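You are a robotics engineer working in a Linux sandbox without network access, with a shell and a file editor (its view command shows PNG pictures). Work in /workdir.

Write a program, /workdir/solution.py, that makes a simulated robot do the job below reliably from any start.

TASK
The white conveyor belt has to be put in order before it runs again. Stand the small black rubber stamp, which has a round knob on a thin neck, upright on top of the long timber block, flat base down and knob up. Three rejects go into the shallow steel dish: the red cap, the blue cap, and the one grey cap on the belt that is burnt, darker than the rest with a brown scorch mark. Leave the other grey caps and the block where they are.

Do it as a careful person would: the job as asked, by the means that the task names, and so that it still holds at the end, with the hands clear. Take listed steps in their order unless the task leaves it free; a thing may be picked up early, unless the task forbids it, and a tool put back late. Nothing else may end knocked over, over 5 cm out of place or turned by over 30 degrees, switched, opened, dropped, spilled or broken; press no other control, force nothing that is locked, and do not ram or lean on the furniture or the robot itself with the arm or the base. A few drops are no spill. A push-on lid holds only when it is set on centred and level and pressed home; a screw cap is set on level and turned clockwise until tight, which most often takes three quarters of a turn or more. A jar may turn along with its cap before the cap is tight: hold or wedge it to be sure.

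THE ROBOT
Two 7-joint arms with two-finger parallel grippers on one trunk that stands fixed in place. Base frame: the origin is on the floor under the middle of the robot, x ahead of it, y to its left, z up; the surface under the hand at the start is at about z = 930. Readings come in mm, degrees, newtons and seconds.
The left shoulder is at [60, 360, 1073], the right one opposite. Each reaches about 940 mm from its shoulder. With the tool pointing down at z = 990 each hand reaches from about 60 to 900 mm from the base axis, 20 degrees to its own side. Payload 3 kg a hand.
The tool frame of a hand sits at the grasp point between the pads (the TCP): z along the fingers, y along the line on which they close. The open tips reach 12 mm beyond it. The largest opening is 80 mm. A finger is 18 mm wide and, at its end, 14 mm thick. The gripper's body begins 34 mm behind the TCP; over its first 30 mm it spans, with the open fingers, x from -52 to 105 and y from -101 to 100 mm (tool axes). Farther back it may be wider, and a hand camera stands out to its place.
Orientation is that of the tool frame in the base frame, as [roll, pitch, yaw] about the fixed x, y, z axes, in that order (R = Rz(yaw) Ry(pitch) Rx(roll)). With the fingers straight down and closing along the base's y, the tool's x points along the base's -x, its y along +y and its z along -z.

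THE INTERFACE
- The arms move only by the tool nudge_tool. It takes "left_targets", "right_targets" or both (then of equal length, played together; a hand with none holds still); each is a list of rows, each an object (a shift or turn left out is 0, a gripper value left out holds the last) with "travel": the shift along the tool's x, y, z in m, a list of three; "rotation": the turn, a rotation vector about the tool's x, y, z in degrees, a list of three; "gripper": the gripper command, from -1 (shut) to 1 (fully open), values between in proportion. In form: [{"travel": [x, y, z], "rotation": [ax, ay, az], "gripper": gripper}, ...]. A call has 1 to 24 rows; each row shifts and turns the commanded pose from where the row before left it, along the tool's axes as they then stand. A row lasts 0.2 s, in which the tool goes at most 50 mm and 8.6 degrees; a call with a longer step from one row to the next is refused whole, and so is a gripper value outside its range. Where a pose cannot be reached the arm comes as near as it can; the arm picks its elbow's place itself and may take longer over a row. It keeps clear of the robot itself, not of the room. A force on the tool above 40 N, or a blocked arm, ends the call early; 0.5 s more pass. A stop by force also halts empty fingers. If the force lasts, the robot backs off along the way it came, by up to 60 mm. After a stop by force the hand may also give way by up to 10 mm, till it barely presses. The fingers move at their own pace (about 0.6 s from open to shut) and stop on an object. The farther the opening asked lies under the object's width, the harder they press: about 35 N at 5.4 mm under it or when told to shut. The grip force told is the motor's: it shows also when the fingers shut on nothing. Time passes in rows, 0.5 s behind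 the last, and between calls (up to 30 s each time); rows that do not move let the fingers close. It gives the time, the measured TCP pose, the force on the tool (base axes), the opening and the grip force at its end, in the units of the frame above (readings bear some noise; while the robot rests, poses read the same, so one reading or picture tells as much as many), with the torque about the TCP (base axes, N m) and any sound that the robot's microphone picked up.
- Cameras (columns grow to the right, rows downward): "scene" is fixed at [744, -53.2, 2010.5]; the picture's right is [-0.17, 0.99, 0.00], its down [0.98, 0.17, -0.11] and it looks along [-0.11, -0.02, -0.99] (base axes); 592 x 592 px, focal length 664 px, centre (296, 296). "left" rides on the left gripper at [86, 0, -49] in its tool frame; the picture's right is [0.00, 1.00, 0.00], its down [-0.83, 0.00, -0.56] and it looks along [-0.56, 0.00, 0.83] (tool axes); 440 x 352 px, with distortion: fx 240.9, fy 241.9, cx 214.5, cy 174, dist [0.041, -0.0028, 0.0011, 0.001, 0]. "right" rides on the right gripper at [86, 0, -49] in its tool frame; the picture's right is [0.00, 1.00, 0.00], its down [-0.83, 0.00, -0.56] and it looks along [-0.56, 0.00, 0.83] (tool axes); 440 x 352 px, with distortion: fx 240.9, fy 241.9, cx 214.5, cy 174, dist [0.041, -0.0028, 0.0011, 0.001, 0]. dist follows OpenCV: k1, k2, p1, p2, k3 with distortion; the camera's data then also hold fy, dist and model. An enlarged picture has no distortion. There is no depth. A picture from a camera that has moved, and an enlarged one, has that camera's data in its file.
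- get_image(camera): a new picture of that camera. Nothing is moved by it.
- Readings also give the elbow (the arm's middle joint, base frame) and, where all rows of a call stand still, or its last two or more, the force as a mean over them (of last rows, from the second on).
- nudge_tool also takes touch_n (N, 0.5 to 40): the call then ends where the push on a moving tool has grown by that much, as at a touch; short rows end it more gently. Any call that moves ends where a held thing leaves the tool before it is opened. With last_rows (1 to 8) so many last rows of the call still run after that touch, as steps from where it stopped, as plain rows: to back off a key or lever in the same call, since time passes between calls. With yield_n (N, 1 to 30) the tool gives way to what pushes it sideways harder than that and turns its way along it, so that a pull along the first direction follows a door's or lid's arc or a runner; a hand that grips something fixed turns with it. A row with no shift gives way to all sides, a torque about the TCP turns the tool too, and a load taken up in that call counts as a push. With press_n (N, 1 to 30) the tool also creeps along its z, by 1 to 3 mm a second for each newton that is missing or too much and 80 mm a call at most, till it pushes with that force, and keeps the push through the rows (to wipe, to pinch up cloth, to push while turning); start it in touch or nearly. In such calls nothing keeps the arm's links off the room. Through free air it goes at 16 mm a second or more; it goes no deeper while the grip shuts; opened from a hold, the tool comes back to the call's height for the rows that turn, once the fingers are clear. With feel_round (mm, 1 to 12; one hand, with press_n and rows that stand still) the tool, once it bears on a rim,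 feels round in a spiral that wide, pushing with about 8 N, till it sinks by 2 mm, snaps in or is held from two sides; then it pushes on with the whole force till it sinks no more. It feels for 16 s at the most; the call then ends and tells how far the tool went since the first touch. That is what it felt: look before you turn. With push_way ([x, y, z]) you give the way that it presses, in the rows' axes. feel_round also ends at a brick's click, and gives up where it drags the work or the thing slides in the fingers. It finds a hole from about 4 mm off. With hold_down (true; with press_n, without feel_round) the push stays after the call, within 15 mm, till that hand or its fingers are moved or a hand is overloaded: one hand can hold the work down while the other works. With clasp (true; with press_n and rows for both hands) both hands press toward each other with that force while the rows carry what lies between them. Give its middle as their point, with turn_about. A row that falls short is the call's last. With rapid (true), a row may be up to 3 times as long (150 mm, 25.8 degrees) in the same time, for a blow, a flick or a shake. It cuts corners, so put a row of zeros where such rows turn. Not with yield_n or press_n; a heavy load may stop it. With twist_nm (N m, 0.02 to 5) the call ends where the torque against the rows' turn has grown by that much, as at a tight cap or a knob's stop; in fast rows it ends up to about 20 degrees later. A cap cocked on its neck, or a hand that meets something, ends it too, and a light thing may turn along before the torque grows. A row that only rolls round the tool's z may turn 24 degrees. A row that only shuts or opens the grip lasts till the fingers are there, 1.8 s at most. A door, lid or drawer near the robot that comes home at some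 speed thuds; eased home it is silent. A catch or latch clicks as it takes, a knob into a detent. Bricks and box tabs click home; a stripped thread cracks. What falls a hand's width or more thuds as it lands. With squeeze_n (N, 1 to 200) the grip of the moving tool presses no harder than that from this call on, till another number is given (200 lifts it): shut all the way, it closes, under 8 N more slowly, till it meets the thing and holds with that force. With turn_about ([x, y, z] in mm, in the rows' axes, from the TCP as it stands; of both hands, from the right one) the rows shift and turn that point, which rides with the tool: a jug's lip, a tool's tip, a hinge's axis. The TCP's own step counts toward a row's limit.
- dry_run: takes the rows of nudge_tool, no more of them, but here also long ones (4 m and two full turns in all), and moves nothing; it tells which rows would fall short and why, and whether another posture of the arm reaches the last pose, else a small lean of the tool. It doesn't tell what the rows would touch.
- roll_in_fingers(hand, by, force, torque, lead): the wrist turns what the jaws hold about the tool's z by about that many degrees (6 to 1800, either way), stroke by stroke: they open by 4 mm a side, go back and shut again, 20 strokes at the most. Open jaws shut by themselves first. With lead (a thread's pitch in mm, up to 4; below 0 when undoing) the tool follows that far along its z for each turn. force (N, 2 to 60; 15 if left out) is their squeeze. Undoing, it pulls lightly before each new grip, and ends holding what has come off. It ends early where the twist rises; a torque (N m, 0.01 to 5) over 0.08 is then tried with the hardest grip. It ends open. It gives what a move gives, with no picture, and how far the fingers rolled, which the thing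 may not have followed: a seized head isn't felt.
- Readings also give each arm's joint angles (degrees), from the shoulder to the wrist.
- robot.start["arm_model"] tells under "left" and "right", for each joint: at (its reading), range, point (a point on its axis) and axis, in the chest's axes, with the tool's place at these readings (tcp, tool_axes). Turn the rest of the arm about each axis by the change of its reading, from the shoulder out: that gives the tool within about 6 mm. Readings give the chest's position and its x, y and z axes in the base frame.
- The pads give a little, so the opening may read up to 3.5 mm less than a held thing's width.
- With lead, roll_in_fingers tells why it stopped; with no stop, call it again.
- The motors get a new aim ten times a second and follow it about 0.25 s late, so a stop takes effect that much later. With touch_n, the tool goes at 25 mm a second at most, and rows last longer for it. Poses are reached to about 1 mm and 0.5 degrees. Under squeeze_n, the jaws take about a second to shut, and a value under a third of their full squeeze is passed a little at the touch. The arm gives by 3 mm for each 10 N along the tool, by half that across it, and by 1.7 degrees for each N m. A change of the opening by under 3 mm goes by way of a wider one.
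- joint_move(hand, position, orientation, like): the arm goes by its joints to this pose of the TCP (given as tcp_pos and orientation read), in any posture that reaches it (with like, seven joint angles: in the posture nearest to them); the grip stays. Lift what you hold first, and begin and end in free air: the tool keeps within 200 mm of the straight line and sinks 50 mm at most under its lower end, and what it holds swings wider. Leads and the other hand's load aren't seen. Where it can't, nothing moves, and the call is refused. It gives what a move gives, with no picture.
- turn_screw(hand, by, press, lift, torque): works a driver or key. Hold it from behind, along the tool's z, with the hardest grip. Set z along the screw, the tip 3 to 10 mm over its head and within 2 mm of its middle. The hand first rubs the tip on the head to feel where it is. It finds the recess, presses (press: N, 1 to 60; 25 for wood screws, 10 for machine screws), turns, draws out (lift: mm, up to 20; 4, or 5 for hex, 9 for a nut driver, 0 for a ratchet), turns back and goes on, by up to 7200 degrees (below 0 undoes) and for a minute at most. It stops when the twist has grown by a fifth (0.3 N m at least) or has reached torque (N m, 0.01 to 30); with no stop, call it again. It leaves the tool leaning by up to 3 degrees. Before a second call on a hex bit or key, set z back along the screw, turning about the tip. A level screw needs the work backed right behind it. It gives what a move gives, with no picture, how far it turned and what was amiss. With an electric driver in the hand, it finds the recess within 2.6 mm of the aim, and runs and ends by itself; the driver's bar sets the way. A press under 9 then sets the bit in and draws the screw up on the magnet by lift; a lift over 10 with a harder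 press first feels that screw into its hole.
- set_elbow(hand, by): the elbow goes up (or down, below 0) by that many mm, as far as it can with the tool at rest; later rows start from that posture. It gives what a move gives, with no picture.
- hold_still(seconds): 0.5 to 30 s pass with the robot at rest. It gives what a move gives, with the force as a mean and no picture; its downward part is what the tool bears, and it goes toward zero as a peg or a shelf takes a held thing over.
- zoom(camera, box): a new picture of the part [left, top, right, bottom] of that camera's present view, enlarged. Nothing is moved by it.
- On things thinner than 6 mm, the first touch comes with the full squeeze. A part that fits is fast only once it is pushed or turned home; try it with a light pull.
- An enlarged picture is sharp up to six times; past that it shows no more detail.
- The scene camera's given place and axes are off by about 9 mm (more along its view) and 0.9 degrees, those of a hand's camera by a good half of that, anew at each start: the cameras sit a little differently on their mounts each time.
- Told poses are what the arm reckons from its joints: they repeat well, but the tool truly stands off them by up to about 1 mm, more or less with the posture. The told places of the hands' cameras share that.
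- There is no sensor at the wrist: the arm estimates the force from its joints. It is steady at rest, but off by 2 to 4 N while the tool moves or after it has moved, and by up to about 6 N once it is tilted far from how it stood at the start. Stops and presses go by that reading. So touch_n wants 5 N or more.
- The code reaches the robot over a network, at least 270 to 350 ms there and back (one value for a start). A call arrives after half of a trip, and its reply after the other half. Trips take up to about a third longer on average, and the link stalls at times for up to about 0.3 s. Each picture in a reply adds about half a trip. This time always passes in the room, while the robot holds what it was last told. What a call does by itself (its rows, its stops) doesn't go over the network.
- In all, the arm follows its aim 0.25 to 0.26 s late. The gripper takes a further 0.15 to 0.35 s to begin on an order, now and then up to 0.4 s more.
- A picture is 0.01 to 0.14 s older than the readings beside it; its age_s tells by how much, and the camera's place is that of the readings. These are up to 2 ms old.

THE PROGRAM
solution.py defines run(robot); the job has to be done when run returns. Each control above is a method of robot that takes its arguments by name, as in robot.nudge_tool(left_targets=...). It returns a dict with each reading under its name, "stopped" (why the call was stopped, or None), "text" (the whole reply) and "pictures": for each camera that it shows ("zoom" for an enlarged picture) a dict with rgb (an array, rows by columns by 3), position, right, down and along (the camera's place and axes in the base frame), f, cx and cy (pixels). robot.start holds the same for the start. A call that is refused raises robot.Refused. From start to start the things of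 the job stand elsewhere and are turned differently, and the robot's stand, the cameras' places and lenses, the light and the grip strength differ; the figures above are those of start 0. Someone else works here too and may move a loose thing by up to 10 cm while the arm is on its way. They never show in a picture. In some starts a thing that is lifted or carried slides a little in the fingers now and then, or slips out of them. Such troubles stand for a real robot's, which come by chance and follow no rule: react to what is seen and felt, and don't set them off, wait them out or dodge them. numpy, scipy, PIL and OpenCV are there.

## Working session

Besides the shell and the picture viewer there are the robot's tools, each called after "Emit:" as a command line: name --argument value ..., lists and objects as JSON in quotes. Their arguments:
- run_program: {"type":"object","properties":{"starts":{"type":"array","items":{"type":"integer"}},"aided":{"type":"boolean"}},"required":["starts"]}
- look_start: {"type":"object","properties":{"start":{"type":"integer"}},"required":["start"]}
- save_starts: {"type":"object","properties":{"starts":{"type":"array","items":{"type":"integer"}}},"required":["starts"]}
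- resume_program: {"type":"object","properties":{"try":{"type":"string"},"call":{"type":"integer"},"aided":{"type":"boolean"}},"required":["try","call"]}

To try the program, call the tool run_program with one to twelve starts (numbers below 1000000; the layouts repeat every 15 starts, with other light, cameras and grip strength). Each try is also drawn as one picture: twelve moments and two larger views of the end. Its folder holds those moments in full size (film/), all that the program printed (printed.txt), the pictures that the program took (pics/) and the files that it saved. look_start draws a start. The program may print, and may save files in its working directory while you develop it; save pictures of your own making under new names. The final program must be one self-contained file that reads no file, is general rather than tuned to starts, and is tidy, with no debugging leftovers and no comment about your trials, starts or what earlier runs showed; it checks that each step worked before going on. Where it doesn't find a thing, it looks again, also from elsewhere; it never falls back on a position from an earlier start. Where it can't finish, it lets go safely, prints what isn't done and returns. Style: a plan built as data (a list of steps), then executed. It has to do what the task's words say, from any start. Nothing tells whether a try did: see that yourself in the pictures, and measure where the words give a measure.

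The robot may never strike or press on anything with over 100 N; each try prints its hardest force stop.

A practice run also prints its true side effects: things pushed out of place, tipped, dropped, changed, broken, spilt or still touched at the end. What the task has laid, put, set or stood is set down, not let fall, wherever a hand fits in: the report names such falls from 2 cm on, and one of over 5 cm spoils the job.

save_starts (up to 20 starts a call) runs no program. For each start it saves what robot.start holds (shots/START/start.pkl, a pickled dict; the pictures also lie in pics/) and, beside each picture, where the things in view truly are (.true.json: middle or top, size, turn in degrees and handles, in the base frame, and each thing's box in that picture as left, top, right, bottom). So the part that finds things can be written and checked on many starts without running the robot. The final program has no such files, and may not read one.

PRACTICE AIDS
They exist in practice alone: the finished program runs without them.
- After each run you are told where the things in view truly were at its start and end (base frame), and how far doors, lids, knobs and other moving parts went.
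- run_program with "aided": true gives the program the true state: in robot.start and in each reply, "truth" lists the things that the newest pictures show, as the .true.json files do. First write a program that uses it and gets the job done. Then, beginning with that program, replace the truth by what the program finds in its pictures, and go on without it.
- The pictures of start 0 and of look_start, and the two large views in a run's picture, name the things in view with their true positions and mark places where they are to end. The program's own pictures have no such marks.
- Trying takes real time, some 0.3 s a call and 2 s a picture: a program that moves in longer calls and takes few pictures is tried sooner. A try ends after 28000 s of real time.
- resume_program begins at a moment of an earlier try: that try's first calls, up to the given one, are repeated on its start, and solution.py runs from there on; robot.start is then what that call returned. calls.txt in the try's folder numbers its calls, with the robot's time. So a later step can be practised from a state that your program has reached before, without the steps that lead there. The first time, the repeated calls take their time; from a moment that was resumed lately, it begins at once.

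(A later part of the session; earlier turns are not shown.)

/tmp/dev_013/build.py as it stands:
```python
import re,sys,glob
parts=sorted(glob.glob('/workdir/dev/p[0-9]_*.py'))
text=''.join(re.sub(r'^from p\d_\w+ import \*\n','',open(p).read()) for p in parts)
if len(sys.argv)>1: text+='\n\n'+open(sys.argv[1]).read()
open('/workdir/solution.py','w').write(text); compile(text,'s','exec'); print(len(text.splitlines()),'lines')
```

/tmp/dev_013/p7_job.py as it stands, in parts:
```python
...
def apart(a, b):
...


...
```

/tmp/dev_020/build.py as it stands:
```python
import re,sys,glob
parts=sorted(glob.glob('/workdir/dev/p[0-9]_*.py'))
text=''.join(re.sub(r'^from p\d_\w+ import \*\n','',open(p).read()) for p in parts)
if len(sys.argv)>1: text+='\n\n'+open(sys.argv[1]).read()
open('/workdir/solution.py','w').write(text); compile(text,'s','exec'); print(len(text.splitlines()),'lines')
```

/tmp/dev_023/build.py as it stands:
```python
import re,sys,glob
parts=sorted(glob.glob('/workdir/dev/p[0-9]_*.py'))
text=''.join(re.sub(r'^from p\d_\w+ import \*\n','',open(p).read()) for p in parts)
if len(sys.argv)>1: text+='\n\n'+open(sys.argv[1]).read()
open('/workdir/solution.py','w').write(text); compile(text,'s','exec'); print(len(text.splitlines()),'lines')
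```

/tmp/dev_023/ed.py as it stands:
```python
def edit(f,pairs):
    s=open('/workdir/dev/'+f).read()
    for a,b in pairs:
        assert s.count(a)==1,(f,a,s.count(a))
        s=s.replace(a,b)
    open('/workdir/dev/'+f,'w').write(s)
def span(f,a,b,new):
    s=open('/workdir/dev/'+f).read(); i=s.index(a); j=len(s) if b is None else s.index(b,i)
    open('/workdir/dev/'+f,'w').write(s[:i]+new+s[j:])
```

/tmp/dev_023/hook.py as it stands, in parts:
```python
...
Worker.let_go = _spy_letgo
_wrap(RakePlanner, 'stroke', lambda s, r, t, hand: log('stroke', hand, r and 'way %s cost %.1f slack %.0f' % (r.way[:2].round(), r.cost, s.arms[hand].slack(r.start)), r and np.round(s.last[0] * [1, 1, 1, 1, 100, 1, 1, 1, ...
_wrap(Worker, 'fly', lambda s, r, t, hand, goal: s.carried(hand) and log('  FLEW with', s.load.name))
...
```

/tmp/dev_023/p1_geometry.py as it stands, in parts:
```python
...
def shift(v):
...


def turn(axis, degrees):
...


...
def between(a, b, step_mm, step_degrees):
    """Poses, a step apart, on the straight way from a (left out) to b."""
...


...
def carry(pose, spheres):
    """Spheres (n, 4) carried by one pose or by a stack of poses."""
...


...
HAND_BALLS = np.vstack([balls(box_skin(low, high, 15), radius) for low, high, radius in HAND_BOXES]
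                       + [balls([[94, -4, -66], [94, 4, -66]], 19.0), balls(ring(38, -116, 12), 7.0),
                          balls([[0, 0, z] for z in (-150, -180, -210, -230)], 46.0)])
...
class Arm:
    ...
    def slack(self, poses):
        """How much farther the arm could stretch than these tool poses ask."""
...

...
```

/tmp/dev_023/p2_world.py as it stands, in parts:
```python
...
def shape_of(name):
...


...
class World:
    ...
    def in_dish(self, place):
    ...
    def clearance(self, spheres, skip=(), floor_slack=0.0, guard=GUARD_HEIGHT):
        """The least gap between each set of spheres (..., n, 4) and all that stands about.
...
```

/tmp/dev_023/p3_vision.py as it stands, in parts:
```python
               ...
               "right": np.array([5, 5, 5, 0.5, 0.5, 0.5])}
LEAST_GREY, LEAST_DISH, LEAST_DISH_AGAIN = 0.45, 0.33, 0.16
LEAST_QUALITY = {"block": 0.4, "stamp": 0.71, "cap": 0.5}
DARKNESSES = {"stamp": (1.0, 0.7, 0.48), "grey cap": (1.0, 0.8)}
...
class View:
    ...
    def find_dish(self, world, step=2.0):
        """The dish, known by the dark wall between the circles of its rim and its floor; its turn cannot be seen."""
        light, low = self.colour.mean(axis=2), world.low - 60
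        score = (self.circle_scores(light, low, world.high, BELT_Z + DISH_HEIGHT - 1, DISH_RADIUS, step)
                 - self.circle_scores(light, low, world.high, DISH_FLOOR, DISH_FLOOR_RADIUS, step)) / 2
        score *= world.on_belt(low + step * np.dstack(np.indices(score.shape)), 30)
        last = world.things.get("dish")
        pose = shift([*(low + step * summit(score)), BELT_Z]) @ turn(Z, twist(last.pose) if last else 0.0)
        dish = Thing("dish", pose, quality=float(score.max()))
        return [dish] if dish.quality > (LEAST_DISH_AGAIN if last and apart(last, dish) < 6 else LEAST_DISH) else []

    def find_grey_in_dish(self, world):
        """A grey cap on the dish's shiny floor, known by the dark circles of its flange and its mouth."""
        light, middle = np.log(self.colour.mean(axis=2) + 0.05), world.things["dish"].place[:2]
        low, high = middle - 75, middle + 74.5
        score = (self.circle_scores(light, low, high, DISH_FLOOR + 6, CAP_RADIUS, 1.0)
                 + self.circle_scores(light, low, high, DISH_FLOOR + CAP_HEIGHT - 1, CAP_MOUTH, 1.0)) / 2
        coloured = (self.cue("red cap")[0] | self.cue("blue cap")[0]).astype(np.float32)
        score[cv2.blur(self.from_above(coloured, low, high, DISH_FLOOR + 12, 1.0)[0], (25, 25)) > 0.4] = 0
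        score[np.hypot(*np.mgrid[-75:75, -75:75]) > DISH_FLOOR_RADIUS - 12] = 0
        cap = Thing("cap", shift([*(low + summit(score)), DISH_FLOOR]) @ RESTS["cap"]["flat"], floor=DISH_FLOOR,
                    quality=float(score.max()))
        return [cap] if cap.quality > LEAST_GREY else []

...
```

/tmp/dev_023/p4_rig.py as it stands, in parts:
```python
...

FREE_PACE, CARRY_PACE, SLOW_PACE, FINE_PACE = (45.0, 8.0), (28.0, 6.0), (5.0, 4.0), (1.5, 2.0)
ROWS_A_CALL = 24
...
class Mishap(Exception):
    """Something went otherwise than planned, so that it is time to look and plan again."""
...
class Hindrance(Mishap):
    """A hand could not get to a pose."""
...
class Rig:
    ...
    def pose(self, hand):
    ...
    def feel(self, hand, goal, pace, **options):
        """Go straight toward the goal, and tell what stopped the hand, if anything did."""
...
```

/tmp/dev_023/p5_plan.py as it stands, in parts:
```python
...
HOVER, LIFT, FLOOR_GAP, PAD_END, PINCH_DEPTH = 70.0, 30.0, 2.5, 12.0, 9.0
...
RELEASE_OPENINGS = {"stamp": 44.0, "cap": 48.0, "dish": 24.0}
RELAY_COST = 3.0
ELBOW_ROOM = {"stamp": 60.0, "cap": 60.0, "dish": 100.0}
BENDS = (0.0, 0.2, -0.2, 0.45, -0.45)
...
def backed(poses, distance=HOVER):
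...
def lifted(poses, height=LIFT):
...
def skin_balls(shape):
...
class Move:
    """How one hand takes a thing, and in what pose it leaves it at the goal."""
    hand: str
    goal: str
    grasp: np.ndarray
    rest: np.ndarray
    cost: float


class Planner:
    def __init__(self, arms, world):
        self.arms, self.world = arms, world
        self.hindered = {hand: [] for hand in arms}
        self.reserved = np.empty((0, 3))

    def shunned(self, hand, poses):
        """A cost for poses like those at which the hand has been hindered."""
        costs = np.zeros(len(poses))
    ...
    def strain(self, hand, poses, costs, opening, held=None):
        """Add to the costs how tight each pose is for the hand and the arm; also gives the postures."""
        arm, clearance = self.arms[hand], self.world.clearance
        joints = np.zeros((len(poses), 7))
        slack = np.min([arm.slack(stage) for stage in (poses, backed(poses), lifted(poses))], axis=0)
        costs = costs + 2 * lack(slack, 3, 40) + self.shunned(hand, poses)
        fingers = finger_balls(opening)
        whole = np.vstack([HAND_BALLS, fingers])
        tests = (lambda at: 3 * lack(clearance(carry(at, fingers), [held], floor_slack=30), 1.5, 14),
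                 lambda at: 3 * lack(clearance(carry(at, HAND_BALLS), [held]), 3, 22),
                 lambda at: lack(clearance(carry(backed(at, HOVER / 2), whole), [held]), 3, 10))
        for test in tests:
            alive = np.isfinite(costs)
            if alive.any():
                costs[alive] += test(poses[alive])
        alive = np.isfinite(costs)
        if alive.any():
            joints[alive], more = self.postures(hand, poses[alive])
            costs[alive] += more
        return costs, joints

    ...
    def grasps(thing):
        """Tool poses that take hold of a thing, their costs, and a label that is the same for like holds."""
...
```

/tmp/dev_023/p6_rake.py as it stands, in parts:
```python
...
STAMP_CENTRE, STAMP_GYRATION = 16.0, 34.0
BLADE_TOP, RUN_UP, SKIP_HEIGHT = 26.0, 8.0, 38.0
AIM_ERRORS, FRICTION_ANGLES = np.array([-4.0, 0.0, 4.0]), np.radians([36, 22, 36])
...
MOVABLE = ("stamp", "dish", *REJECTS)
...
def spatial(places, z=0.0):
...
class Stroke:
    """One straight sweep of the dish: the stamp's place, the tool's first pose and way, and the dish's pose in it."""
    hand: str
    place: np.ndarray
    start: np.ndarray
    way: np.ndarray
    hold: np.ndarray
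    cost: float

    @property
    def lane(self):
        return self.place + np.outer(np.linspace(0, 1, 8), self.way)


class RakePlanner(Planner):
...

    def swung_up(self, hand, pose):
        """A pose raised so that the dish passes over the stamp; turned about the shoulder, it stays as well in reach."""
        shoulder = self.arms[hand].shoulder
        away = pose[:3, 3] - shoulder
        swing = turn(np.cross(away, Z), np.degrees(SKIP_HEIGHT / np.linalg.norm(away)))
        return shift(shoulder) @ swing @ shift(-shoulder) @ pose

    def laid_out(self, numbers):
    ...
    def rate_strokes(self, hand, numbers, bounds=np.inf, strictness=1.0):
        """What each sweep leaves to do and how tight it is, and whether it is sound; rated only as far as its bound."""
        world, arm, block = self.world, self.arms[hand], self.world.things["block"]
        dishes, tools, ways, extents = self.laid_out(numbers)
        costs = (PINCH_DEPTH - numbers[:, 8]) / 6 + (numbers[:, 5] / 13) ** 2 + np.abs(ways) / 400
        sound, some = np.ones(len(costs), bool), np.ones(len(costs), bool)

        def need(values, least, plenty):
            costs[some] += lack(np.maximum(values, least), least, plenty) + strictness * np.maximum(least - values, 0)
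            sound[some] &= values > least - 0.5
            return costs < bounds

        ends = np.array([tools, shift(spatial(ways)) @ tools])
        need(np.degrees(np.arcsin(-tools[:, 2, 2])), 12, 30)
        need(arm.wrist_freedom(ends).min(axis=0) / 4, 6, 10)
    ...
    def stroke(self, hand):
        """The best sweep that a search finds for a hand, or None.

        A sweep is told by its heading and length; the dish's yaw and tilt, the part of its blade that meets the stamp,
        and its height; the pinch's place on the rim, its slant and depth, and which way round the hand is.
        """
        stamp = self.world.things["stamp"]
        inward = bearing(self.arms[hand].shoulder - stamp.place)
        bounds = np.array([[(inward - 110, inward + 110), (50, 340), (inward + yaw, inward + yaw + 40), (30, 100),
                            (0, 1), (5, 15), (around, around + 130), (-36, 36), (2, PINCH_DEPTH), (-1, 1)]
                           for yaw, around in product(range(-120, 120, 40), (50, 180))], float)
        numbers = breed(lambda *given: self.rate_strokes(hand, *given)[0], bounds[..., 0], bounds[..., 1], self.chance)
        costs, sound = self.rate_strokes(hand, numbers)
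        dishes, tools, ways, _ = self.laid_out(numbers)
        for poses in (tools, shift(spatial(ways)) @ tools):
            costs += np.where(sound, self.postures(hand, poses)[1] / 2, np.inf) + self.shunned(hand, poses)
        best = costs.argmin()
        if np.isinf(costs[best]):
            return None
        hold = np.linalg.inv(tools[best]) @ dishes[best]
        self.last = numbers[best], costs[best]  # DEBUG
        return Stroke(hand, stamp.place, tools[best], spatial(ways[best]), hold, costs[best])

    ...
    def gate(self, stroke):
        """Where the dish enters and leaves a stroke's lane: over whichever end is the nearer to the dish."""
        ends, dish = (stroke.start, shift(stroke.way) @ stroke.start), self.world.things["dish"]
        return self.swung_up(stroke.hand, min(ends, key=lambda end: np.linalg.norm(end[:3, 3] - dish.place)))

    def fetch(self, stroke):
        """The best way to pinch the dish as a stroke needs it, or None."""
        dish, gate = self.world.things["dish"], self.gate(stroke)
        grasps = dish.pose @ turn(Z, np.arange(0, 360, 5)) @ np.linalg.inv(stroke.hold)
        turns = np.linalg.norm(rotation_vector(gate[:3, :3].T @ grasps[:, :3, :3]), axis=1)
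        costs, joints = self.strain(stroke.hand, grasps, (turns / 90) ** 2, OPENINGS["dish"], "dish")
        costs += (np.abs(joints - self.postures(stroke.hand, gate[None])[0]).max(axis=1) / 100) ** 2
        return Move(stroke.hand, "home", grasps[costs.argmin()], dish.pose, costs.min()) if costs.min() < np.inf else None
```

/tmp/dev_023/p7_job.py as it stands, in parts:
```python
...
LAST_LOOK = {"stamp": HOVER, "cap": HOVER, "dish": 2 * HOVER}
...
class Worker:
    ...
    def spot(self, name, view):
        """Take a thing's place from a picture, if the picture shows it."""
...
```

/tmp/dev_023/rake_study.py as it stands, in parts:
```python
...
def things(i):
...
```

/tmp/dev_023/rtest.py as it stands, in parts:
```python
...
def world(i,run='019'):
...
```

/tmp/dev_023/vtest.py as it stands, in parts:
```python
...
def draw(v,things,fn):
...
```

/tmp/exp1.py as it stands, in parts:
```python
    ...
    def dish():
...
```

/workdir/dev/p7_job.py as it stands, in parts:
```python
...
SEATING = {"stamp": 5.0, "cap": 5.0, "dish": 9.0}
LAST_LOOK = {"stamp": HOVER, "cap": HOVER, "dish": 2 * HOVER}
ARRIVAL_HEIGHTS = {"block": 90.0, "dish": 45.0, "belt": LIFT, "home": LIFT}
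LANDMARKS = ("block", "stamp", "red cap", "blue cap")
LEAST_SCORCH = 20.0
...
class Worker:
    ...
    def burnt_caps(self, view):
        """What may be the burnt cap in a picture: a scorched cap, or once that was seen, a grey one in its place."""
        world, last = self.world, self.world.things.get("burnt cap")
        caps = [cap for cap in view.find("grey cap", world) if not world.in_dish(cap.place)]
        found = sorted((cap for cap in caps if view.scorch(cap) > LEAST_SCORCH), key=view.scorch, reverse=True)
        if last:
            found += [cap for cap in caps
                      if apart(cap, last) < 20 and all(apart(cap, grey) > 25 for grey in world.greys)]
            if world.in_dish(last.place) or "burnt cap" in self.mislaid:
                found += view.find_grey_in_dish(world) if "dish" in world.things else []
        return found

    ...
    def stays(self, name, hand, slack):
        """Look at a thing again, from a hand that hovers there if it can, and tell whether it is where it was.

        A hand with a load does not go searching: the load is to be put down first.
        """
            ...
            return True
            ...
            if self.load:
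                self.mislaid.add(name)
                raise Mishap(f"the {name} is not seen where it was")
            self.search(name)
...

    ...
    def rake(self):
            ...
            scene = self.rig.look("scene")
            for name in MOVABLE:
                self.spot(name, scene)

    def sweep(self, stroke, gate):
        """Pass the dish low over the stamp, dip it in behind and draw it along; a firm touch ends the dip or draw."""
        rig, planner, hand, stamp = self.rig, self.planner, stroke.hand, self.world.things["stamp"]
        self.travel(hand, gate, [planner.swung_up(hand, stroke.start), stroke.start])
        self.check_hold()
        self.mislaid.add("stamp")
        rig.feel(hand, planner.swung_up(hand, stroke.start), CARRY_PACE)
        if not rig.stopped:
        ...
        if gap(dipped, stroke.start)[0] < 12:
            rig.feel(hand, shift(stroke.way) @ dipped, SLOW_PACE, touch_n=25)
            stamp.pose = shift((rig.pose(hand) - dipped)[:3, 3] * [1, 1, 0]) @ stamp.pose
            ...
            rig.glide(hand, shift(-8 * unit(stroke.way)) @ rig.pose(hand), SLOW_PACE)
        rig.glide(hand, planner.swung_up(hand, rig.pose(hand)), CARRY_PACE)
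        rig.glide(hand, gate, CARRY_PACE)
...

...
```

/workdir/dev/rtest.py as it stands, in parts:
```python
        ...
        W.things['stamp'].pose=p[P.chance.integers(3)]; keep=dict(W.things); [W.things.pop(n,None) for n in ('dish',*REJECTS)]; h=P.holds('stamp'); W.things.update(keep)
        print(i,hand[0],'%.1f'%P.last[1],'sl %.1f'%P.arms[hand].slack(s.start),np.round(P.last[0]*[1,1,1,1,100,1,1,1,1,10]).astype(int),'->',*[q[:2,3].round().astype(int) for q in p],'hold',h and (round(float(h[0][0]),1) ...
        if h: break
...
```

```bash
cd /workdir/dev; ./py - <<'E'
from ed import *
edit('p3_vision.py',[
("LEAST_GREY, LEAST_DISH, LEAST_DISH_AGAIN = 0.45, 0.33, 0.16\n","LEAST_GREY, LEAST_GREY_AGAIN, LEAST_DISH, LEAST_DISH_AGAIN = 0.55, 0.45, 0.33, 0.16\n"),
("apart(last, dish) < 6 else","apart(last, dish) < 12 else"),
("        return [cap] if cap.quality > LEAST_GREY else []","        expected = world.in_dish(world.things[\"burnt cap\"].place)\n        return [cap] if cap.quality > (LEAST_GREY_AGAIN if expected else LEAST_GREY) else []"),
])
edit('p4_rig.py',[
("FREE_PACE, CARRY_PACE, SLOW_PACE, FINE_PACE = (45.0, 8.0), (28.0, 6.0), (5.0, 4.0), (1.5, 2.0)",
 "FREE_PACE, CARRY_PACE, SWEEP_PACE, SLOW_PACE, FINE_PACE = (45.0, 8.0), (28.0, 6.0), (14.0, 4.0), (5.0, 4.0), (1.5, 2.0)")])
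edit('p5_plan.py',[
("RELAY_COST = 3.0\n","LAST_LOOK = {\"stamp\": HOVER, \"cap\": HOVER, \"dish\": 2 * HOVER}\nRELAY_COST = 3.0\n"),
("        slack = np.min([arm.slack(stage) for stage in (poses, backed(poses), lifted(poses))], axis=0)\n",
 "        hovering = backed(poses, LAST_LOOK[shape_of(held)] if held else HOVER)\n        slack = np.min([arm.slack(stage) for stage in (poses, hovering, lifted(poses))], axis=0)\n")])
edit('p6_rake.py',[
("BLADE_TOP, RUN_UP, SKIP_HEIGHT = 26.0, 8.0, 38.0","BLADE_TOP, RUN_UP, SKIP_HEIGHTS = 26.0, 8.0, np.arange(38.0, 100.0, 10.0)"),
('''    """One straight sweep of the dish: the stamp's place, the tool's first pose and way, and the dish's pose in it."""
    hand: str
    place: np.ndarray
''','''    """One straight sweep of the dish: the stamp's place, the tool's first pose and way, and the dish's pose in it."""
    hand: str
    place: np.ndarray
'''),
('''    cost: float

    @property
    def lane(self):
        return self.place + np.outer(np.linspace(0, 1, 8), self.way)
''','''    cost: float
    skip: float = 0.0

    @property
    def end(self):
        return shift(self.way) @ self.start

    @property
    def lane(self):
        return self.place + np.outer(np.linspace(0, 1, 8), self.way)
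'''),
('''    def swung_up(self, hand, pose):
        """A pose raised so that the dish passes over the stamp; turned about the shoulder, it stays as well in reach."""
        shoulder = self.arms[hand].shoulder
        away = pose[:3, 3] - shoulder
        swing = turn(np.cross(away, Z), np.degrees(SKIP_HEIGHT / np.linalg.norm(away)))
        return shift(shoulder) @ swing @ shift(-shoulder) @ pose
''','''    def swung_up(self, stroke, pose):
        """A pose raised by a stroke's skip; turned about the shoulder, it stays as well in reach."""
        shoulder = self.arms[stroke.hand].shoulder
        away = pose[:3, 3] - shoulder
        swing = turn(np.cross(away, Z), np.degrees(stroke.skip / np.linalg.norm(away)))
        return shift(shoulder) @ swing @ shift(-shoulder) @ pose

    def with_skip(self, stroke):
        """The stroke with the least skip at which the dish passes over the stamp and the hand clears the block."""
        bulk = np.vstack([HAND_BALLS, carry(stroke.hold, skin_balls("dish"))])
        for skip in SKIP_HEIGHTS:
            stroke = replace(stroke, skip=skip)
            way = between(self.swung_up(stroke, stroke.start), self.swung_up(stroke, stroke.end), 10, 5)
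            if self.world.clearance(carry(way, bulk), MOVABLE).min() > 10:
                break
        return stroke
'''),
("(numbers[:, 5] / 13) ** 2 + np.abs(ways) / 400\n","(numbers[:, 5] / 13) ** 2 + np.abs(ways) / 400\n        costs += 6 * (numbers[:, 4] - 0.5) ** 2\n"),
("        return Stroke(hand, stamp.place, tools[best], spatial(ways[best]), hold, costs[best])","        return self.with_skip(Stroke(hand, stamp.place, tools[best], spatial(ways[best]), hold, costs[best]))"),
('''        ends, dish = (stroke.start, shift(stroke.way) @ stroke.start), self.world.things["dish"]
        return self.swung_up(stroke.hand, min(ends, key=lambda end: np.linalg.norm(end[:3, 3] - dish.place)))''',
'''        ends, dish = (stroke.start, stroke.end), self.world.things["dish"]
        return self.swung_up(stroke, min(ends, key=lambda end: np.linalg.norm(end[:3, 3] - dish.place)))'''),
("        return Move(stroke.hand, \"home\", grasps[costs.argmin()], dish.pose, costs.min()) if costs.min() < np.inf else None",
 "        best = costs.argmin()\n        return Move(stroke.hand, \"home\", grasps[best], dish.pose, costs[best]) if costs[best] < np.inf else None"),
])
edit('p7_job.py',[
("LAST_LOOK = {\"stamp\": HOVER, \"cap\": HOVER, \"dish\": 2 * HOVER}\n",""),
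('''            found += [cap for cap in caps
                      if apart(cap, last) < 20 and all(apart(cap, grey) > 25 for grey in world.greys)]''',
'''            leeway = 60 if "burnt cap" in self.mislaid else 20
            found += [cap for cap in caps
                      if apart(cap, last) < leeway and all(apart(cap, grey) > 25 for grey in world.greys)]'''),
('raise Mishap(f"the {name} is not seen where it was")','raise Hindrance(hand, hover, f"the {name} is not seen where it was")'),
('''        """Pass the dish low over the stamp, dip it in behind and draw it along; a firm touch ends the dip or draw."""''',
 '''        """Pass the dish low over the stamp, dip it in behind and, unless it has met something, draw it along."""'''),
("[planner.swung_up(hand, stroke.start), stroke.start])","[planner.swung_up(stroke, stroke.start), stroke.start])"),
('''        self.mislaid.add("stamp")
        rig.feel(hand, planner.swung_up(hand, stroke.start), CARRY_PACE)''','''        self.mislaid |= {"stamp", "block"}
        rig.feel(hand, planner.swung_up(stroke, stroke.start), CARRY_PACE)'''),
("shift(stroke.way) @ dipped, SLOW_PACE, touch_n=25)","shift(stroke.way) @ dipped, SWEEP_PACE)"),
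("planner.swung_up(hand, rig.pose(hand))","planner.swung_up(stroke, rig.pose(hand))"),
("            for name in MOVABLE:\n                self.spot(name, scene)","            for name in (\"block\", *MOVABLE):\n                self.spot(name, scene)"),
])
edit('rtest.py',[("'sl %.1f'%P.arms[hand].slack(s.start),","'sl %.1f skip %.0f'%(P.arms[hand].slack(s.start),s.skip),")])
edit('hook.py',[("'way %s cost %.1f slack %.0f' % (r.way[:2].round(), r.cost, s.arms[hand].slack(r.start))","'way %s cost %.1f slack %.0f skip %.0f' % (r.way[:2].round(), r.cost, s.arms[hand].slack(r.start), r.skip)")])
E
export OMP_NUM_THREADS=1; (./py rtest.py /tmp/d1.png 4 40 31 40 31 > /tmp/o1 &  ./py rtest.py /tmp/d2.png 4 35 43 43 > /tmp/o2; wait); cat /tmp/o1 /tmp/o2
```

```text
40 l 15.1 sl 1.5 skip 78 [240 279 129  89  47  15  98  25   2  -6] -> [ 931 -129] [ 912 -151] [ 911 -157] hold [] 12s
40 r 0.5 sl 22.9 skip 38 [-187  111 -157   95   57    5  236  -32    9   10] -> [ 829 -151] [ 827 -153] [ 824 -151] hold (0.5, 'r') 10s
31 l 12.3 sl 2.5 skip 78 [225 282 118  89  47  15  89  36   4  -7] -> [875 -60] [861 -73] [860 -79] hold (4.6, 'r') 12s
40 l 14.9 sl 1.5 skip 78 [239 306 129  88  50  15  97  25   2 -10] -> [ 919 -142] [ 914 -156] [ 914 -161] hold [] 13s
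40 r 0.6 sl 33.6 skip 38 [-185  101 -155   96   67    5  249  -36    9    0] -> [ 835 -164] [ 833 -166] [ 830 -164] hold (0.2, 'r') 9s
31 l 12.0 sl 2.0 skip 68 [227 313 118  88  47  15  91  35   2  -8] -> [861 -83] [853 -96] [ 852 -101] hold (3.1, 'r') 13s
35 l 4.5 sl 9.2 skip 68 [244 340 124  83  33  13  96  28   4 -10] -> [ 807 -126] [ 808 -125] [ 798 -108] hold (0.9, 'r') 12s
43 l 1.0 sl 9.6 skip 38 [ 89 262 194  57  60   6 231 -12   9  10] -> [823 299] [808 278] [824 307] hold (0.6, 'l') 10s
43 l 1.4 sl 9.5 skip 38 [ 91 271 197  57  60   5 229 -11   6   2] -> [816 309] [812 314] [819 319] hold (0.4, 'l') 11s
```

```bash
cd /workdir/dev; python3 build.py hook.py; python3 -m pyflakes ../solution.py 2>/dev/null | head; awk 'length>120' p*_*.py | head
```

```text
1962 lines
```

Emit:
run_program --starts '[91,110,115,118,106,130,105,107,108,109,111,112]'

```text
start 91: the program ran to its end; ended at 877 s after 364 calls; force stops 0; side effects: none; picture: runs/024_start91/film.png
truly, at the start (base frame, mm): rubber stamp middle [985.0, 99.0, 945.0], turned 41.0 degrees; tall timber block middle [921.0, 172.0, 975.0], turned 41.0 degrees; moulded cap middle [796.0, -9.0, 941.0], turned -47.0 degrees; steel parts dish middle [718.0, -200.0, 951.0], turned -9.0 degrees; moulded cap middle [707.0, 72.0, 941.0], turned -71.0 degrees; burnt cap middle [867.0, -233.0, 942.0], turned 150.0 degrees
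truly, at the end (base frame, mm): rubber stamp middle [922.0, 172.0, 1059.0], turned 46.0 degrees; tall timber block middle [921.0, 172.0, 975.0], turned 41.0 degrees; moulded cap middle [703.0, -168.0, 955.0], turned -9.0 degrees; steel parts dish middle [718.0, -193.0, 951.0], turned 24.0 degrees; moulded cap middle [751.0, -195.0, 955.0], turned -54.0 degrees; burnt cap middle [693.0, -227.0, 956.0], turned 23.0 degrees
truly, parts that move: conveyor emergency stop slides from 0 (shut) to 8 (open) mm: 0 at the start, 0 to 0 on the way, 0 at the end
Trying to stand the stamp on the block: the left hand has lost what it held
Trying to stand the stamp on the block: the left hand has lost what it held
All done.

start 110: the program ran to its end; ended at 415 s after 196 calls; force stops 0; side effects: none; picture: runs/024_start110/film.png
truly, at the start (base frame, mm): rubber stamp middle [994.0, 147.0, 945.0], turned 64.0 degrees; tall timber block middle [907.0, 190.0, 975.0], turned 64.0 degrees; moulded cap middle [612.0, -87.0, 941.0], turned 46.0 degrees; steel parts dish middle [598.0, -373.0, 951.0], turned 51.0 degrees; moulded cap middle [573.0, 50.0, 941.0], turned -70.0 degrees; burnt cap middle [817.0, -283.0, 942.0], turned 150.0 degrees
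truly, at the end (base frame, mm): rubber stamp middle [906.0, 191.0, 1059.0], turned 84.0 degrees; tall timber block middle [907.0, 190.0, 975.0], turned 64.0 degrees; moulded cap middle [584.0, -343.0, 955.0], turned 46.0 degrees; steel parts dish middle [601.0, -370.0, 951.0], turned 55.0 degrees; moulded cap middle [632.0, -372.0, 955.0], turned -70.0 degrees; burnt cap middle [582.0, -400.0, 956.0], turned -172.0 degrees
truly, parts that move: conveyor emergency stop slides from 0 (shut) to 8 (open) mm: 0 at the start, 0 to 0 on the way, 0 at the end
All done.

start 115: the program ran to its end; ended at 620 s after 270 calls; force stops 0; side effects: none; picture: runs/024_start115/film.png
truly, at the start (base frame, mm): rubber stamp middle [1001.0, 59.0, 945.0], turned 56.0 degrees; tall timber block middle [921.0, 113.0, 975.0], turned 56.0 degrees; moulded cap middle [630.0, 96.0, 941.0], turned -144.0 degrees; steel parts dish middle [621.0, -222.0, 951.0], turned -106.0 degrees; moulded cap middle [603.0, 350.0, 941.0], turned 13.0 degrees; burnt cap middle [817.0, -233.0, 942.0], turned 150.0 degrees
truly, at the end (base frame, mm): rubber stamp middle [874.0, 40.0, 1059.0], turned 158.0 degrees; tall timber block middle [921.0, 113.0, 975.0], turned 56.0 degrees; moulded cap middle [655.0, -222.0, 955.0], turned -144.0 degrees; steel parts dish middle [622.0, -222.0, 951.0], turned -86.0 degrees; moulded cap middle [607.0, -197.0, 955.0], turned 98.0 degrees; burnt cap middle [608.0, -253.0, 955.0], turned -97.0 degrees
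truly, parts that move: conveyor emergency stop slides from 0 (shut) to 8 (open) mm: 0 at the start, 0 to 0 on the way, 0 at the end
Trying to stand the stamp on the block: the left hand has lost what it held
Trying to stand the stamp on the block: the left hand has lost what it held
All done.

start 118: the program ran to its end; ended at 898 s after 455 calls; force stops 0; side effects: none; picture: runs/024_start118/film.png
truly, at the start (base frame, mm): rubber stamp middle [882.0, 75.0, 945.0], turned 91.0 degrees; tall timber block middle [785.0, 73.0, 975.0], turned 91.0 degrees; moulded cap middle [654.0, -59.0, 941.0], turned -87.0 degrees; steel parts dish middle [514.0, -179.0, 951.0], turned -107.0 degrees; moulded cap middle [600.0, 198.0, 941.0], turned -150.0 degrees; burnt cap middle [767.0, -133.0, 942.0], turned 150.0 degrees
truly, at the end (base frame, mm): rubber stamp middle [787.0, 73.0, 1059.0], turned 107.0 degrees; tall timber block middle [785.0, 73.0, 975.0], turned 91.0 degrees; moulded cap middle [502.0, -237.0, 955.0], turned -89.0 degrees; steel parts dish middle [469.0, -235.0, 951.0], turned -105.0 degrees; moulded cap middle [446.0, -235.0, 956.0], turned -120.0 degrees; burnt cap middle [442.0, -243.0, 973.0], turned -83.0 degrees
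truly, parts that move: conveyor emergency stop slides from 0 (shut) to 8 (open) mm: 0 at the start, 0 to 0 on the way, 0 at the end
Trying to stand the stamp on the block: the fingers shut to 0 mm on the dish
Trying to stand the stamp on the block: the stamp has slipped out of the fingers
Trying to stand the stamp on the block: the left hand has lost what it held
Trying to put the blue cap into the dish: the blue cap is not found
Trying to put the blue cap into the dish: the blue cap is not found
Trying to put the blue cap into the dish: the blue cap is not found
Trying to put the blue cap into the dish: the blue cap is not found
Not done: put the blue cap into the dish

start 106: the program ran to its end; ended at 1597 s after 824 calls; force stops 0; side effects: cap on the floor; picture: runs/024_start106/film.png
truly, at the start (base frame, mm): rubber stamp middle [985.0, 99.0, 945.0], turned 41.0 degrees; tall timber block middle [921.0, 172.0, 975.0], turned 41.0 degrees; moulded cap middle [796.0, -9.0, 941.0], turned -47.0 degrees; steel parts dish middle [718.0, -200.0, 951.0], turned -9.0 degrees; moulded cap middle [707.0, 72.0, 941.0], turned -71.0 degrees; burnt cap middle [867.0, -233.0, 942.0], turned 150.0 degrees; moulded cap middle [863.0, -327.0, 942.0], turned 170.0 degrees
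truly, at the end (base frame, mm): rubber stamp middle [924.0, 173.0, 1059.0], turned 58.0 degrees; tall timber block middle [921.0, 172.0, 975.0], turned 41.0 degrees; moulded cap middle [703.0, -174.0, 955.0], turned -43.0 degrees; steel parts dish middle [719.0, -203.0, 951.0], turned -2.0 degrees; moulded cap middle [750.0, -203.0, 955.0], turned -71.0 degrees
truly, parts that move: conveyor emergency stop slides from 0 (shut) to 8 (open) mm: 0 at the start, 0 to 0 on the way, 0 at the end
Trying to stand the stamp on the block: the right hand has lost what it held
Trying to put the burnt cap into the dish: the burnt cap has slid in the fingers
Trying to put the burnt cap into the dish: the right hand has lost what it held
Trying to put the burnt cap into the dish: the burnt cap is not found
Trying to put the burnt cap into the dish: the burnt cap is not found
Trying to put the burnt cap into the dish: the burnt cap is not found
Trying to put the burnt cap into the dish: the burnt cap is not found
Trying to put the burnt cap into the dish: the burnt cap is not found
Trying to put the burnt cap into the dish: the burnt cap is not found
Trying to put the burnt cap into the dish: the burnt cap is not found
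Trying to put the burnt cap into the dish: the burnt cap is not found
Not done: put the burnt cap into the dish

start 130: the program ran to its end; ended at 480 s after 226 calls; force stops 0; side effects: none; picture: runs/024_start130/film.png
truly, at the start (base frame, mm): rubber stamp middle [1001.0, 59.0, 945.0], turned 56.0 degrees; tall timber block middle [921.0, 113.0, 975.0], turned 56.0 degrees; moulded cap middle [630.0, 96.0, 941.0], turned -144.0 degrees; steel parts dish middle [621.0, -222.0, 951.0], turned -106.0 degrees; moulded cap middle [603.0, 350.0, 941.0], turned 13.0 degrees; burnt cap middle [817.0, -233.0, 942.0], turned 150.0 degrees
truly, at the end (base frame, mm): rubber stamp middle [925.0, 113.0, 1059.0], turned 85.0 degrees; tall timber block middle [921.0, 113.0, 975.0], turned 56.0 degrees; moulded cap middle [654.0, -220.0, 955.0], turned -144.0 degrees; steel parts dish middle [623.0, -218.0, 951.0], turned -101.0 degrees; moulded cap middle [605.0, -188.0, 955.0], turned 104.0 degrees; burnt cap middle [606.0, -248.0, 955.0], turned 122.0 degrees
truly, parts that move: conveyor emergency stop slides from 0 (shut) to 8 (open) mm: 0 at the start, 0 to 0 on the way, 0 at the end
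All done.

start 105: the program ran to its end; ended at 283 s after 149 calls; force stops 0; side effects: none; picture: runs/024_start105/film.png
truly, at the start (base frame, mm): rubber stamp middle [769.0, 130.0, 945.0], turned -170.0 degrees; tall timber block middle [785.0, 34.0, 975.0], turned -170.0 degrees; moulded cap middle [697.0, -118.0, 941.0], turned 37.0 degrees; steel parts dish middle [472.0, -367.0, 951.0], turned 146.0 degrees; moulded cap middle [548.0, 214.0, 941.0], turned -95.0 degrees; burnt cap middle [717.0, -283.0, 942.0], turned 150.0 degrees; moulded cap middle [713.0, -377.0, 942.0], turned 170.0 degrees; moulded cap middle [820.0, -368.0, 942.0], turned 125.0 degrees; moulded cap middle [819.0, -262.0, 942.0], turned 85.0 degrees
truly, at the end (base frame, mm): rubber stamp middle [788.0, 33.0, 1059.0], turned 9.0 degrees; tall timber block middle [785.0, 34.0, 975.0], turned -170.0 degrees; moulded cap middle [456.0, -396.0, 955.0], turned 38.0 degrees; steel parts dish middle [472.0, -367.0, 951.0], turned 146.0 degrees; moulded cap middle [504.0, -367.0, 955.0], turned -94.0 degrees; burnt cap middle [456.0, -339.0, 956.0], turned 90.0 degrees
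truly, parts that move: conveyor emergency stop slides from 0 (shut) to 8 (open) mm: 0 at the start, 0 to 0 on the way, 0 at the end
All done.

start 107: the program ran to its end; ended at 273 s after 144 calls; force stops 0; side effects: none; picture: runs/024_start107/film.png
truly, at the start (base frame, mm): rubber stamp middle [878.0, -122.0, 945.0], turned 13.0 degrees; tall timber block middle [857.0, -27.0, 975.0], turned 13.0 degrees; moulded cap middle [640.0, -77.0, 941.0], turned -120.0 degrees; steel parts dish middle [500.0, -457.0, 951.0], turned -4.0 degrees; moulded cap middle [636.0, 217.0, 941.0], turned -27.0 degrees; burnt cap middle [817.0, -283.0, 942.0], turned 150.0 degrees; moulded cap middle [813.0, -377.0, 942.0], turned 170.0 degrees
truly, at the end (base frame, mm): rubber stamp middle [800.0, -40.0, 1059.0], turned 162.0 degrees; tall timber block middle [857.0, -27.0, 975.0], turned 13.0 degrees; moulded cap middle [538.0, -457.0, 956.0], turned -156.0 degrees; steel parts dish middle [500.0, -457.0, 951.0], turned -4.0 degrees; moulded cap middle [469.0, -456.0, 956.0], turned 81.0 degrees; burnt cap middle [502.0, -453.0, 958.0], turned 145.0 degrees
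truly, parts that move: belt speed dial turns from 0 (shut) to 120 (open) degrees: 0 at the start, 0 to 0 on the way, 0 at the end; conveyor emergency stop slides from 0 (shut) to 8 (open) mm: 0 at the start, 0 to 0 on the way, 0 at the end; conveyor power switch turns from 0 (shut) to 90 (open) degrees: 0 at the start, 0 to 0 on the way, 0 at the end
All done.

start 108: the program ran to its end; ended at 280 s after 146 calls; force stops 0; side effects: none; picture: runs/024_start108/film.png
truly, at the start (base frame, mm): rubber stamp middle [758.0, -36.0, 945.0], turned -62.0 degrees; tall timber block middle [843.0, 10.0, 975.0], turned -62.0 degrees; moulded cap middle [567.0, -153.0, 941.0], turned -78.0 degrees; steel parts dish middle [510.0, -337.0, 951.0], turned -50.0 degrees; moulded cap middle [475.0, 155.0, 941.0], turned -75.0 degrees; burnt cap middle [717.0, -283.0, 942.0], turned 150.0 degrees
truly, at the end (base frame, mm): rubber stamp middle [844.0, 10.0, 1059.0], turned 98.0 degrees; tall timber block middle [843.0, 10.0, 975.0], turned -62.0 degrees; moulded cap middle [541.0, -338.0, 955.0], turned -98.0 degrees; steel parts dish middle [510.0, -337.0, 951.0], turned -50.0 degrees; moulded cap middle [495.0, -310.0, 955.0], turned -135.0 degrees; burnt cap middle [494.0, -366.0, 956.0], turned -151.0 degrees
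All done.

start 109: the program ran to its end; ended at 326 s after 168 calls; force stops 0; side effects: none; picture: runs/024_start109/film.png
truly, at the start (base frame, mm): rubber stamp middle [574.0, -99.0, 945.0], turned -3.0 degrees; tall timber block middle [579.0, -3.0, 976.0], turned -4.0 degrees; moulded cap middle [627.0, -95.0, 941.0], turned -118.0 degrees; steel parts dish middle [627.0, -444.0, 951.0], turned 73.0 degrees; moulded cap middle [704.0, 245.0, 941.0], turned -162.0 degrees; burnt cap middle [867.0, -233.0, 942.0], turned 150.0 degrees; moulded cap middle [863.0, -327.0, 942.0], turned 170.0 degrees
truly, at the end (base frame, mm): rubber stamp middle [608.0, -4.0, 1059.0], turned -154.0 degrees; tall timber block middle [579.0, -3.0, 976.0], turned -4.0 degrees; moulded cap middle [657.0, -444.0, 955.0], turned -60.0 degrees; steel parts dish middle [627.0, -444.0, 951.0], turned 73.0 degrees; moulded cap middle [610.0, -471.0, 955.0], turned 78.0 degrees; burnt cap middle [612.0, -430.0, 956.0], turned 69.0 degrees
truly, parts that move: conveyor emergency stop slides from 0 (shut) to 8 (open) mm: 0 at the start, 0 to 0 on the way, 0 at the end
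Trying to put the blue cap into the dish: the right hand has lost what it held
All done.

start 111: the program ran to its end; ended at 333 s after 168 calls; force stops 0; side effects: none; picture: runs/024_start111/film.png
truly, at the start (base frame, mm): rubber stamp middle [686.0, 61.0, 945.0], turned 169.0 degrees; tall timber block middle [667.0, -34.0, 975.0], turned 169.0 degrees; moulded cap middle [730.0, -175.0, 941.0], turned 6.0 degrees; steel parts dish middle [760.0, -487.0, 951.0], turned 94.0 degrees; moulded cap middle [928.0, 191.0, 941.0], turned -17.0 degrees; burnt cap middle [917.0, -283.0, 942.0], turned 150.0 degrees
truly, at the end (base frame, mm): rubber stamp middle [666.0, -34.0, 1059.0], turned 143.0 degrees; tall timber block middle [667.0, -34.0, 975.0], turned 169.0 degrees; moulded cap middle [744.0, -516.0, 955.0], turned 6.0 degrees; steel parts dish middle [760.0, -487.0, 951.0], turned 94.0 degrees; moulded cap middle [790.0, -487.0, 955.0], turned 48.0 degrees; burnt cap middle [748.0, -461.0, 956.0], turned 98.0 degrees
truly, parts that move: conveyor emergency stop slides from 0 (shut) to 8 (open) mm: 0 at the start, 0 to 0 on the way, 0 at the end
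All done.

start 112: the program ran to its end; ended at 365 s after 188 calls; force stops 0; side effects: none; picture: runs/024_start112/film.png
truly, at the start (base frame, mm): rubber stamp middle [820.0, 272.0, 945.0], turned -118.0 degrees; tall timber block middle [905.0, 226.0, 975.0], turned -118.0 degrees; moulded cap middle [605.0, 103.0, 941.0], turned -72.0 degrees; steel parts dish middle [682.0, -361.0, 951.0], turned -159.0 degrees; moulded cap middle [685.0, 144.0, 941.0], turned -87.0 degrees; burnt cap middle [867.0, -233.0, 942.0], turned 150.0 degrees
truly, at the end (base frame, mm): rubber stamp middle [908.0, 226.0, 1059.0], turned 102.0 degrees; tall timber block middle [905.0, 226.0, 975.0], turned -118.0 degrees; moulded cap middle [667.0, -338.0, 955.0], turned -132.0 degrees; steel parts dish middle [682.0, -361.0, 951.0], turned -159.0 degrees; moulded cap middle [711.0, -366.0, 955.0], turned -112.0 degrees; burnt cap middle [671.0, -390.0, 956.0], turned 21.0 degrees
truly, parts that move: conveyor emergency stop slides from 0 (shut) to 8 (open) mm: 0 at the start, 0 to 0 on the way, 0 at the end
Trying to put the blue cap into the dish: the blue cap has slid in the fingers
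All done.
```

```bash
cd /workdir/runs; grep -v "stroke" 024_start106/log.txt | cut -c1-130 | sed -n '1,400p' | awk '/take burnt cap/{f=1} f' | head -50; echo ======; grep -v "stroke [lr]" 024_start118/log.txt | cut -c1-130 | head -90
```

```text
251: take burnt cap right dish 3.0
255:   spot burnt cap right [ 868 -232  941] flat 0.81
259:   held 37.7
264:   spot dish right [ 722 -200  930] flat 0.33 yaw 0
267: Trying to put the burnt cap into the dish: the burnt cap has slid in the fingers
273:   let go burnt cap [-0.5  0.8 31.1] 3.3
288:   spot burnt cap left -
296:   spot burnt cap left -
301:   spot burnt cap scene -
305:   spot burnt cap left -
308:   spot burnt cap left [642  54 941] flat 0.86
308: take burnt cap right dish 0.9
315:   spot burnt cap right [643  56 941] flat 0.76
319:   held 36.3
322: Trying to put the burnt cap into the dish: the right hand has lost what it held
333:   spot burnt cap left -
342:   spot burnt cap right -
347:   spot burnt cap scene -
351:   spot burnt cap left -
354:   spot burnt cap left -
357:   spot burnt cap left -
360:   spot burnt cap left -
363:   spot burnt cap left -
371:   spot burnt cap right -
374:   spot burnt cap right -
377:   spot burnt cap right -
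380:   spot burnt cap right -
383:   spot burnt cap right -
383: Trying to put the burnt cap into the dish: the burnt cap is not found
392:   spot burnt cap left -
401:   spot burnt cap right -
406:   spot burnt cap scene -
410:   spot burnt cap left -
413:   spot burnt cap left -
416:   spot burnt cap left -
419:   spot burnt cap left -
422:   spot burnt cap left -
430:   spot burnt cap right -
433:   spot burnt cap right -
436:   spot burnt cap right -
439:   spot burnt cap right -
442:   spot burnt cap right -
442: Trying to put the burnt cap into the dish: the burnt cap is not found
451:   spot burnt cap left -
460:   spot burnt cap right -
465:   spot burnt cap scene -
469:   spot burnt cap left -
472:   spot burnt cap left -
475:   spot burnt cap left -
478:   spot burnt cap left -
======
47:   spot burnt cap scene [ 770 -134  941] flat 0.86
47: take dish left home 0.6
52:   spot dish left [ 513 -181  930] flat 0.78 yaw 0
55: Trying to stand the stamp on the block: the fingers shut to 0 mm on the dish
65:   spot dish left [ 471 -238  930] flat 0.67 yaw 0
65: take dish left home 0.6
73:   spot dish left [ 472 -235  930] flat 0.61 yaw 0
77:   held 4.6
80:   FLEW with dish
82:   rake {'touch_n': 12} False [1.5 0.1] [1.0, 0.1, -1.2]
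89:   FLEW with dish
90:   rake {'touch_n': 12.0} False [0.5 0.4] [-1.4, 0.3, -0.2]
91:   let go dish [0.8 0.3 7.3] 4.6
98:   spot block scene [787  73 930] flat 1.00
98:   spot stamp scene -
98:   spot dish scene [ 470 -237  930] flat 0.68 yaw 0
98:   spot red cap scene [655 -60 941] flat 1.00
98:   spot blue cap scene [601 198 941] flat 1.00
98:   spot burnt cap scene [ 770 -135  941] flat 1.00
103:   spot stamp left [859 329 945] lyin 0.95
103: take stamp left belt 2.4
110:   spot stamp left [860 329 945] lyin 0.91
114: Trying to stand the stamp on the block: the stamp has slipped out of the fingers
123:   spot stamp left [867 323 945] lyin 0.99
123: take stamp left belt 3.3
130:   spot stamp left [868 324 945] lyin 0.90
134:   held 28.8
138: Trying to stand the stamp on the block: the left hand has lost what it held
148:   spot stamp left [567 -16 945] lyin 0.96
148: take stamp left block 1.4
153:   spot stamp left [567 -16 945] lyin 0.94
157:   held 28.6
162:   FLEW with stamp
166:   let go stamp [-0.1  0.  -2.6] 28.3
170:   spot stamp left [ 788   72 1020] stan 0.80
170: take red cap right dish 0.9
179:   spot red cap right [654 -60 941] flat 1.00
183:   held 38.4
188:   spot dish right [ 470 -237  930] flat 0.68 yaw 0
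191:   let go red cap [ 0.1  0.5 -2. ] 37.9
195:   spot red cap right [ 502 -237  956] flat 1.00
195: take blue cap left dish 4.3
203:   spot blue cap left [600 198 941] flat 1.00
207:   held 39.4
212:   spot dish left [ 470 -237  930] flat 0.68 yaw 0
215:   let go blue cap [ 0.2  0.2 -0.6] 39.4
219:   spot blue cap left [ 449 -238  956] flat 1.00
219: take burnt cap right dish 13.4
227:   spot burnt cap right [ 766 -135  941] flat 0.60
231:   held 35.0
234:   spot dish right [ 470 -237  930] flat 0.68 yaw 0
237:   let go burnt cap [ 0.2 -0.3 -4.2] 35.0
241:   spot burnt cap right [ 468 -247  956] flat 0.49
247:   spot dish scene [ 469 -237  930] flat 0.67 yaw 0
248:   spot stamp scene [ 790   73 1020] stan 1.00
249:   spot red cap scene [ 502 -238  956] flat 1.00
250:   spot blue cap scene -
251:   spot burnt cap scene [ 436 -255  956] flat 0.77
255:   spot blue cap left -
260:   spot blue cap right -
262:   spot blue cap scene -
266:   spot blue cap left -
269:   spot blue cap left -
272:   spot blue cap left -
275:   spot blue cap left -
278:   spot blue cap left -
286:   spot blue cap right -
289:   spot blue cap right -
292:   spot blue cap right -
295:   spot blue cap right -
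298:   spot blue cap right -
298: Trying to put the blue cap into the dish: the blue cap is not found
306:   spot blue cap left -
311:   spot blue cap right -
313:   spot blue cap scene -
317:   spot blue cap left -
320:   spot blue cap left -
323:   spot blue cap left -
326:   spot blue cap left -
329:   spot blue cap left -
337:   spot blue cap right -
340:   spot blue cap right -
343:   spot blue cap right -
346:   spot blue cap right -
349:   spot blue cap right -
349: Trying to put the blue cap into the dish: the blue cap is not found
357:   spot blue cap left -
362:   spot blue cap right -
364:   spot blue cap scene -
368:   spot blue cap left -
```

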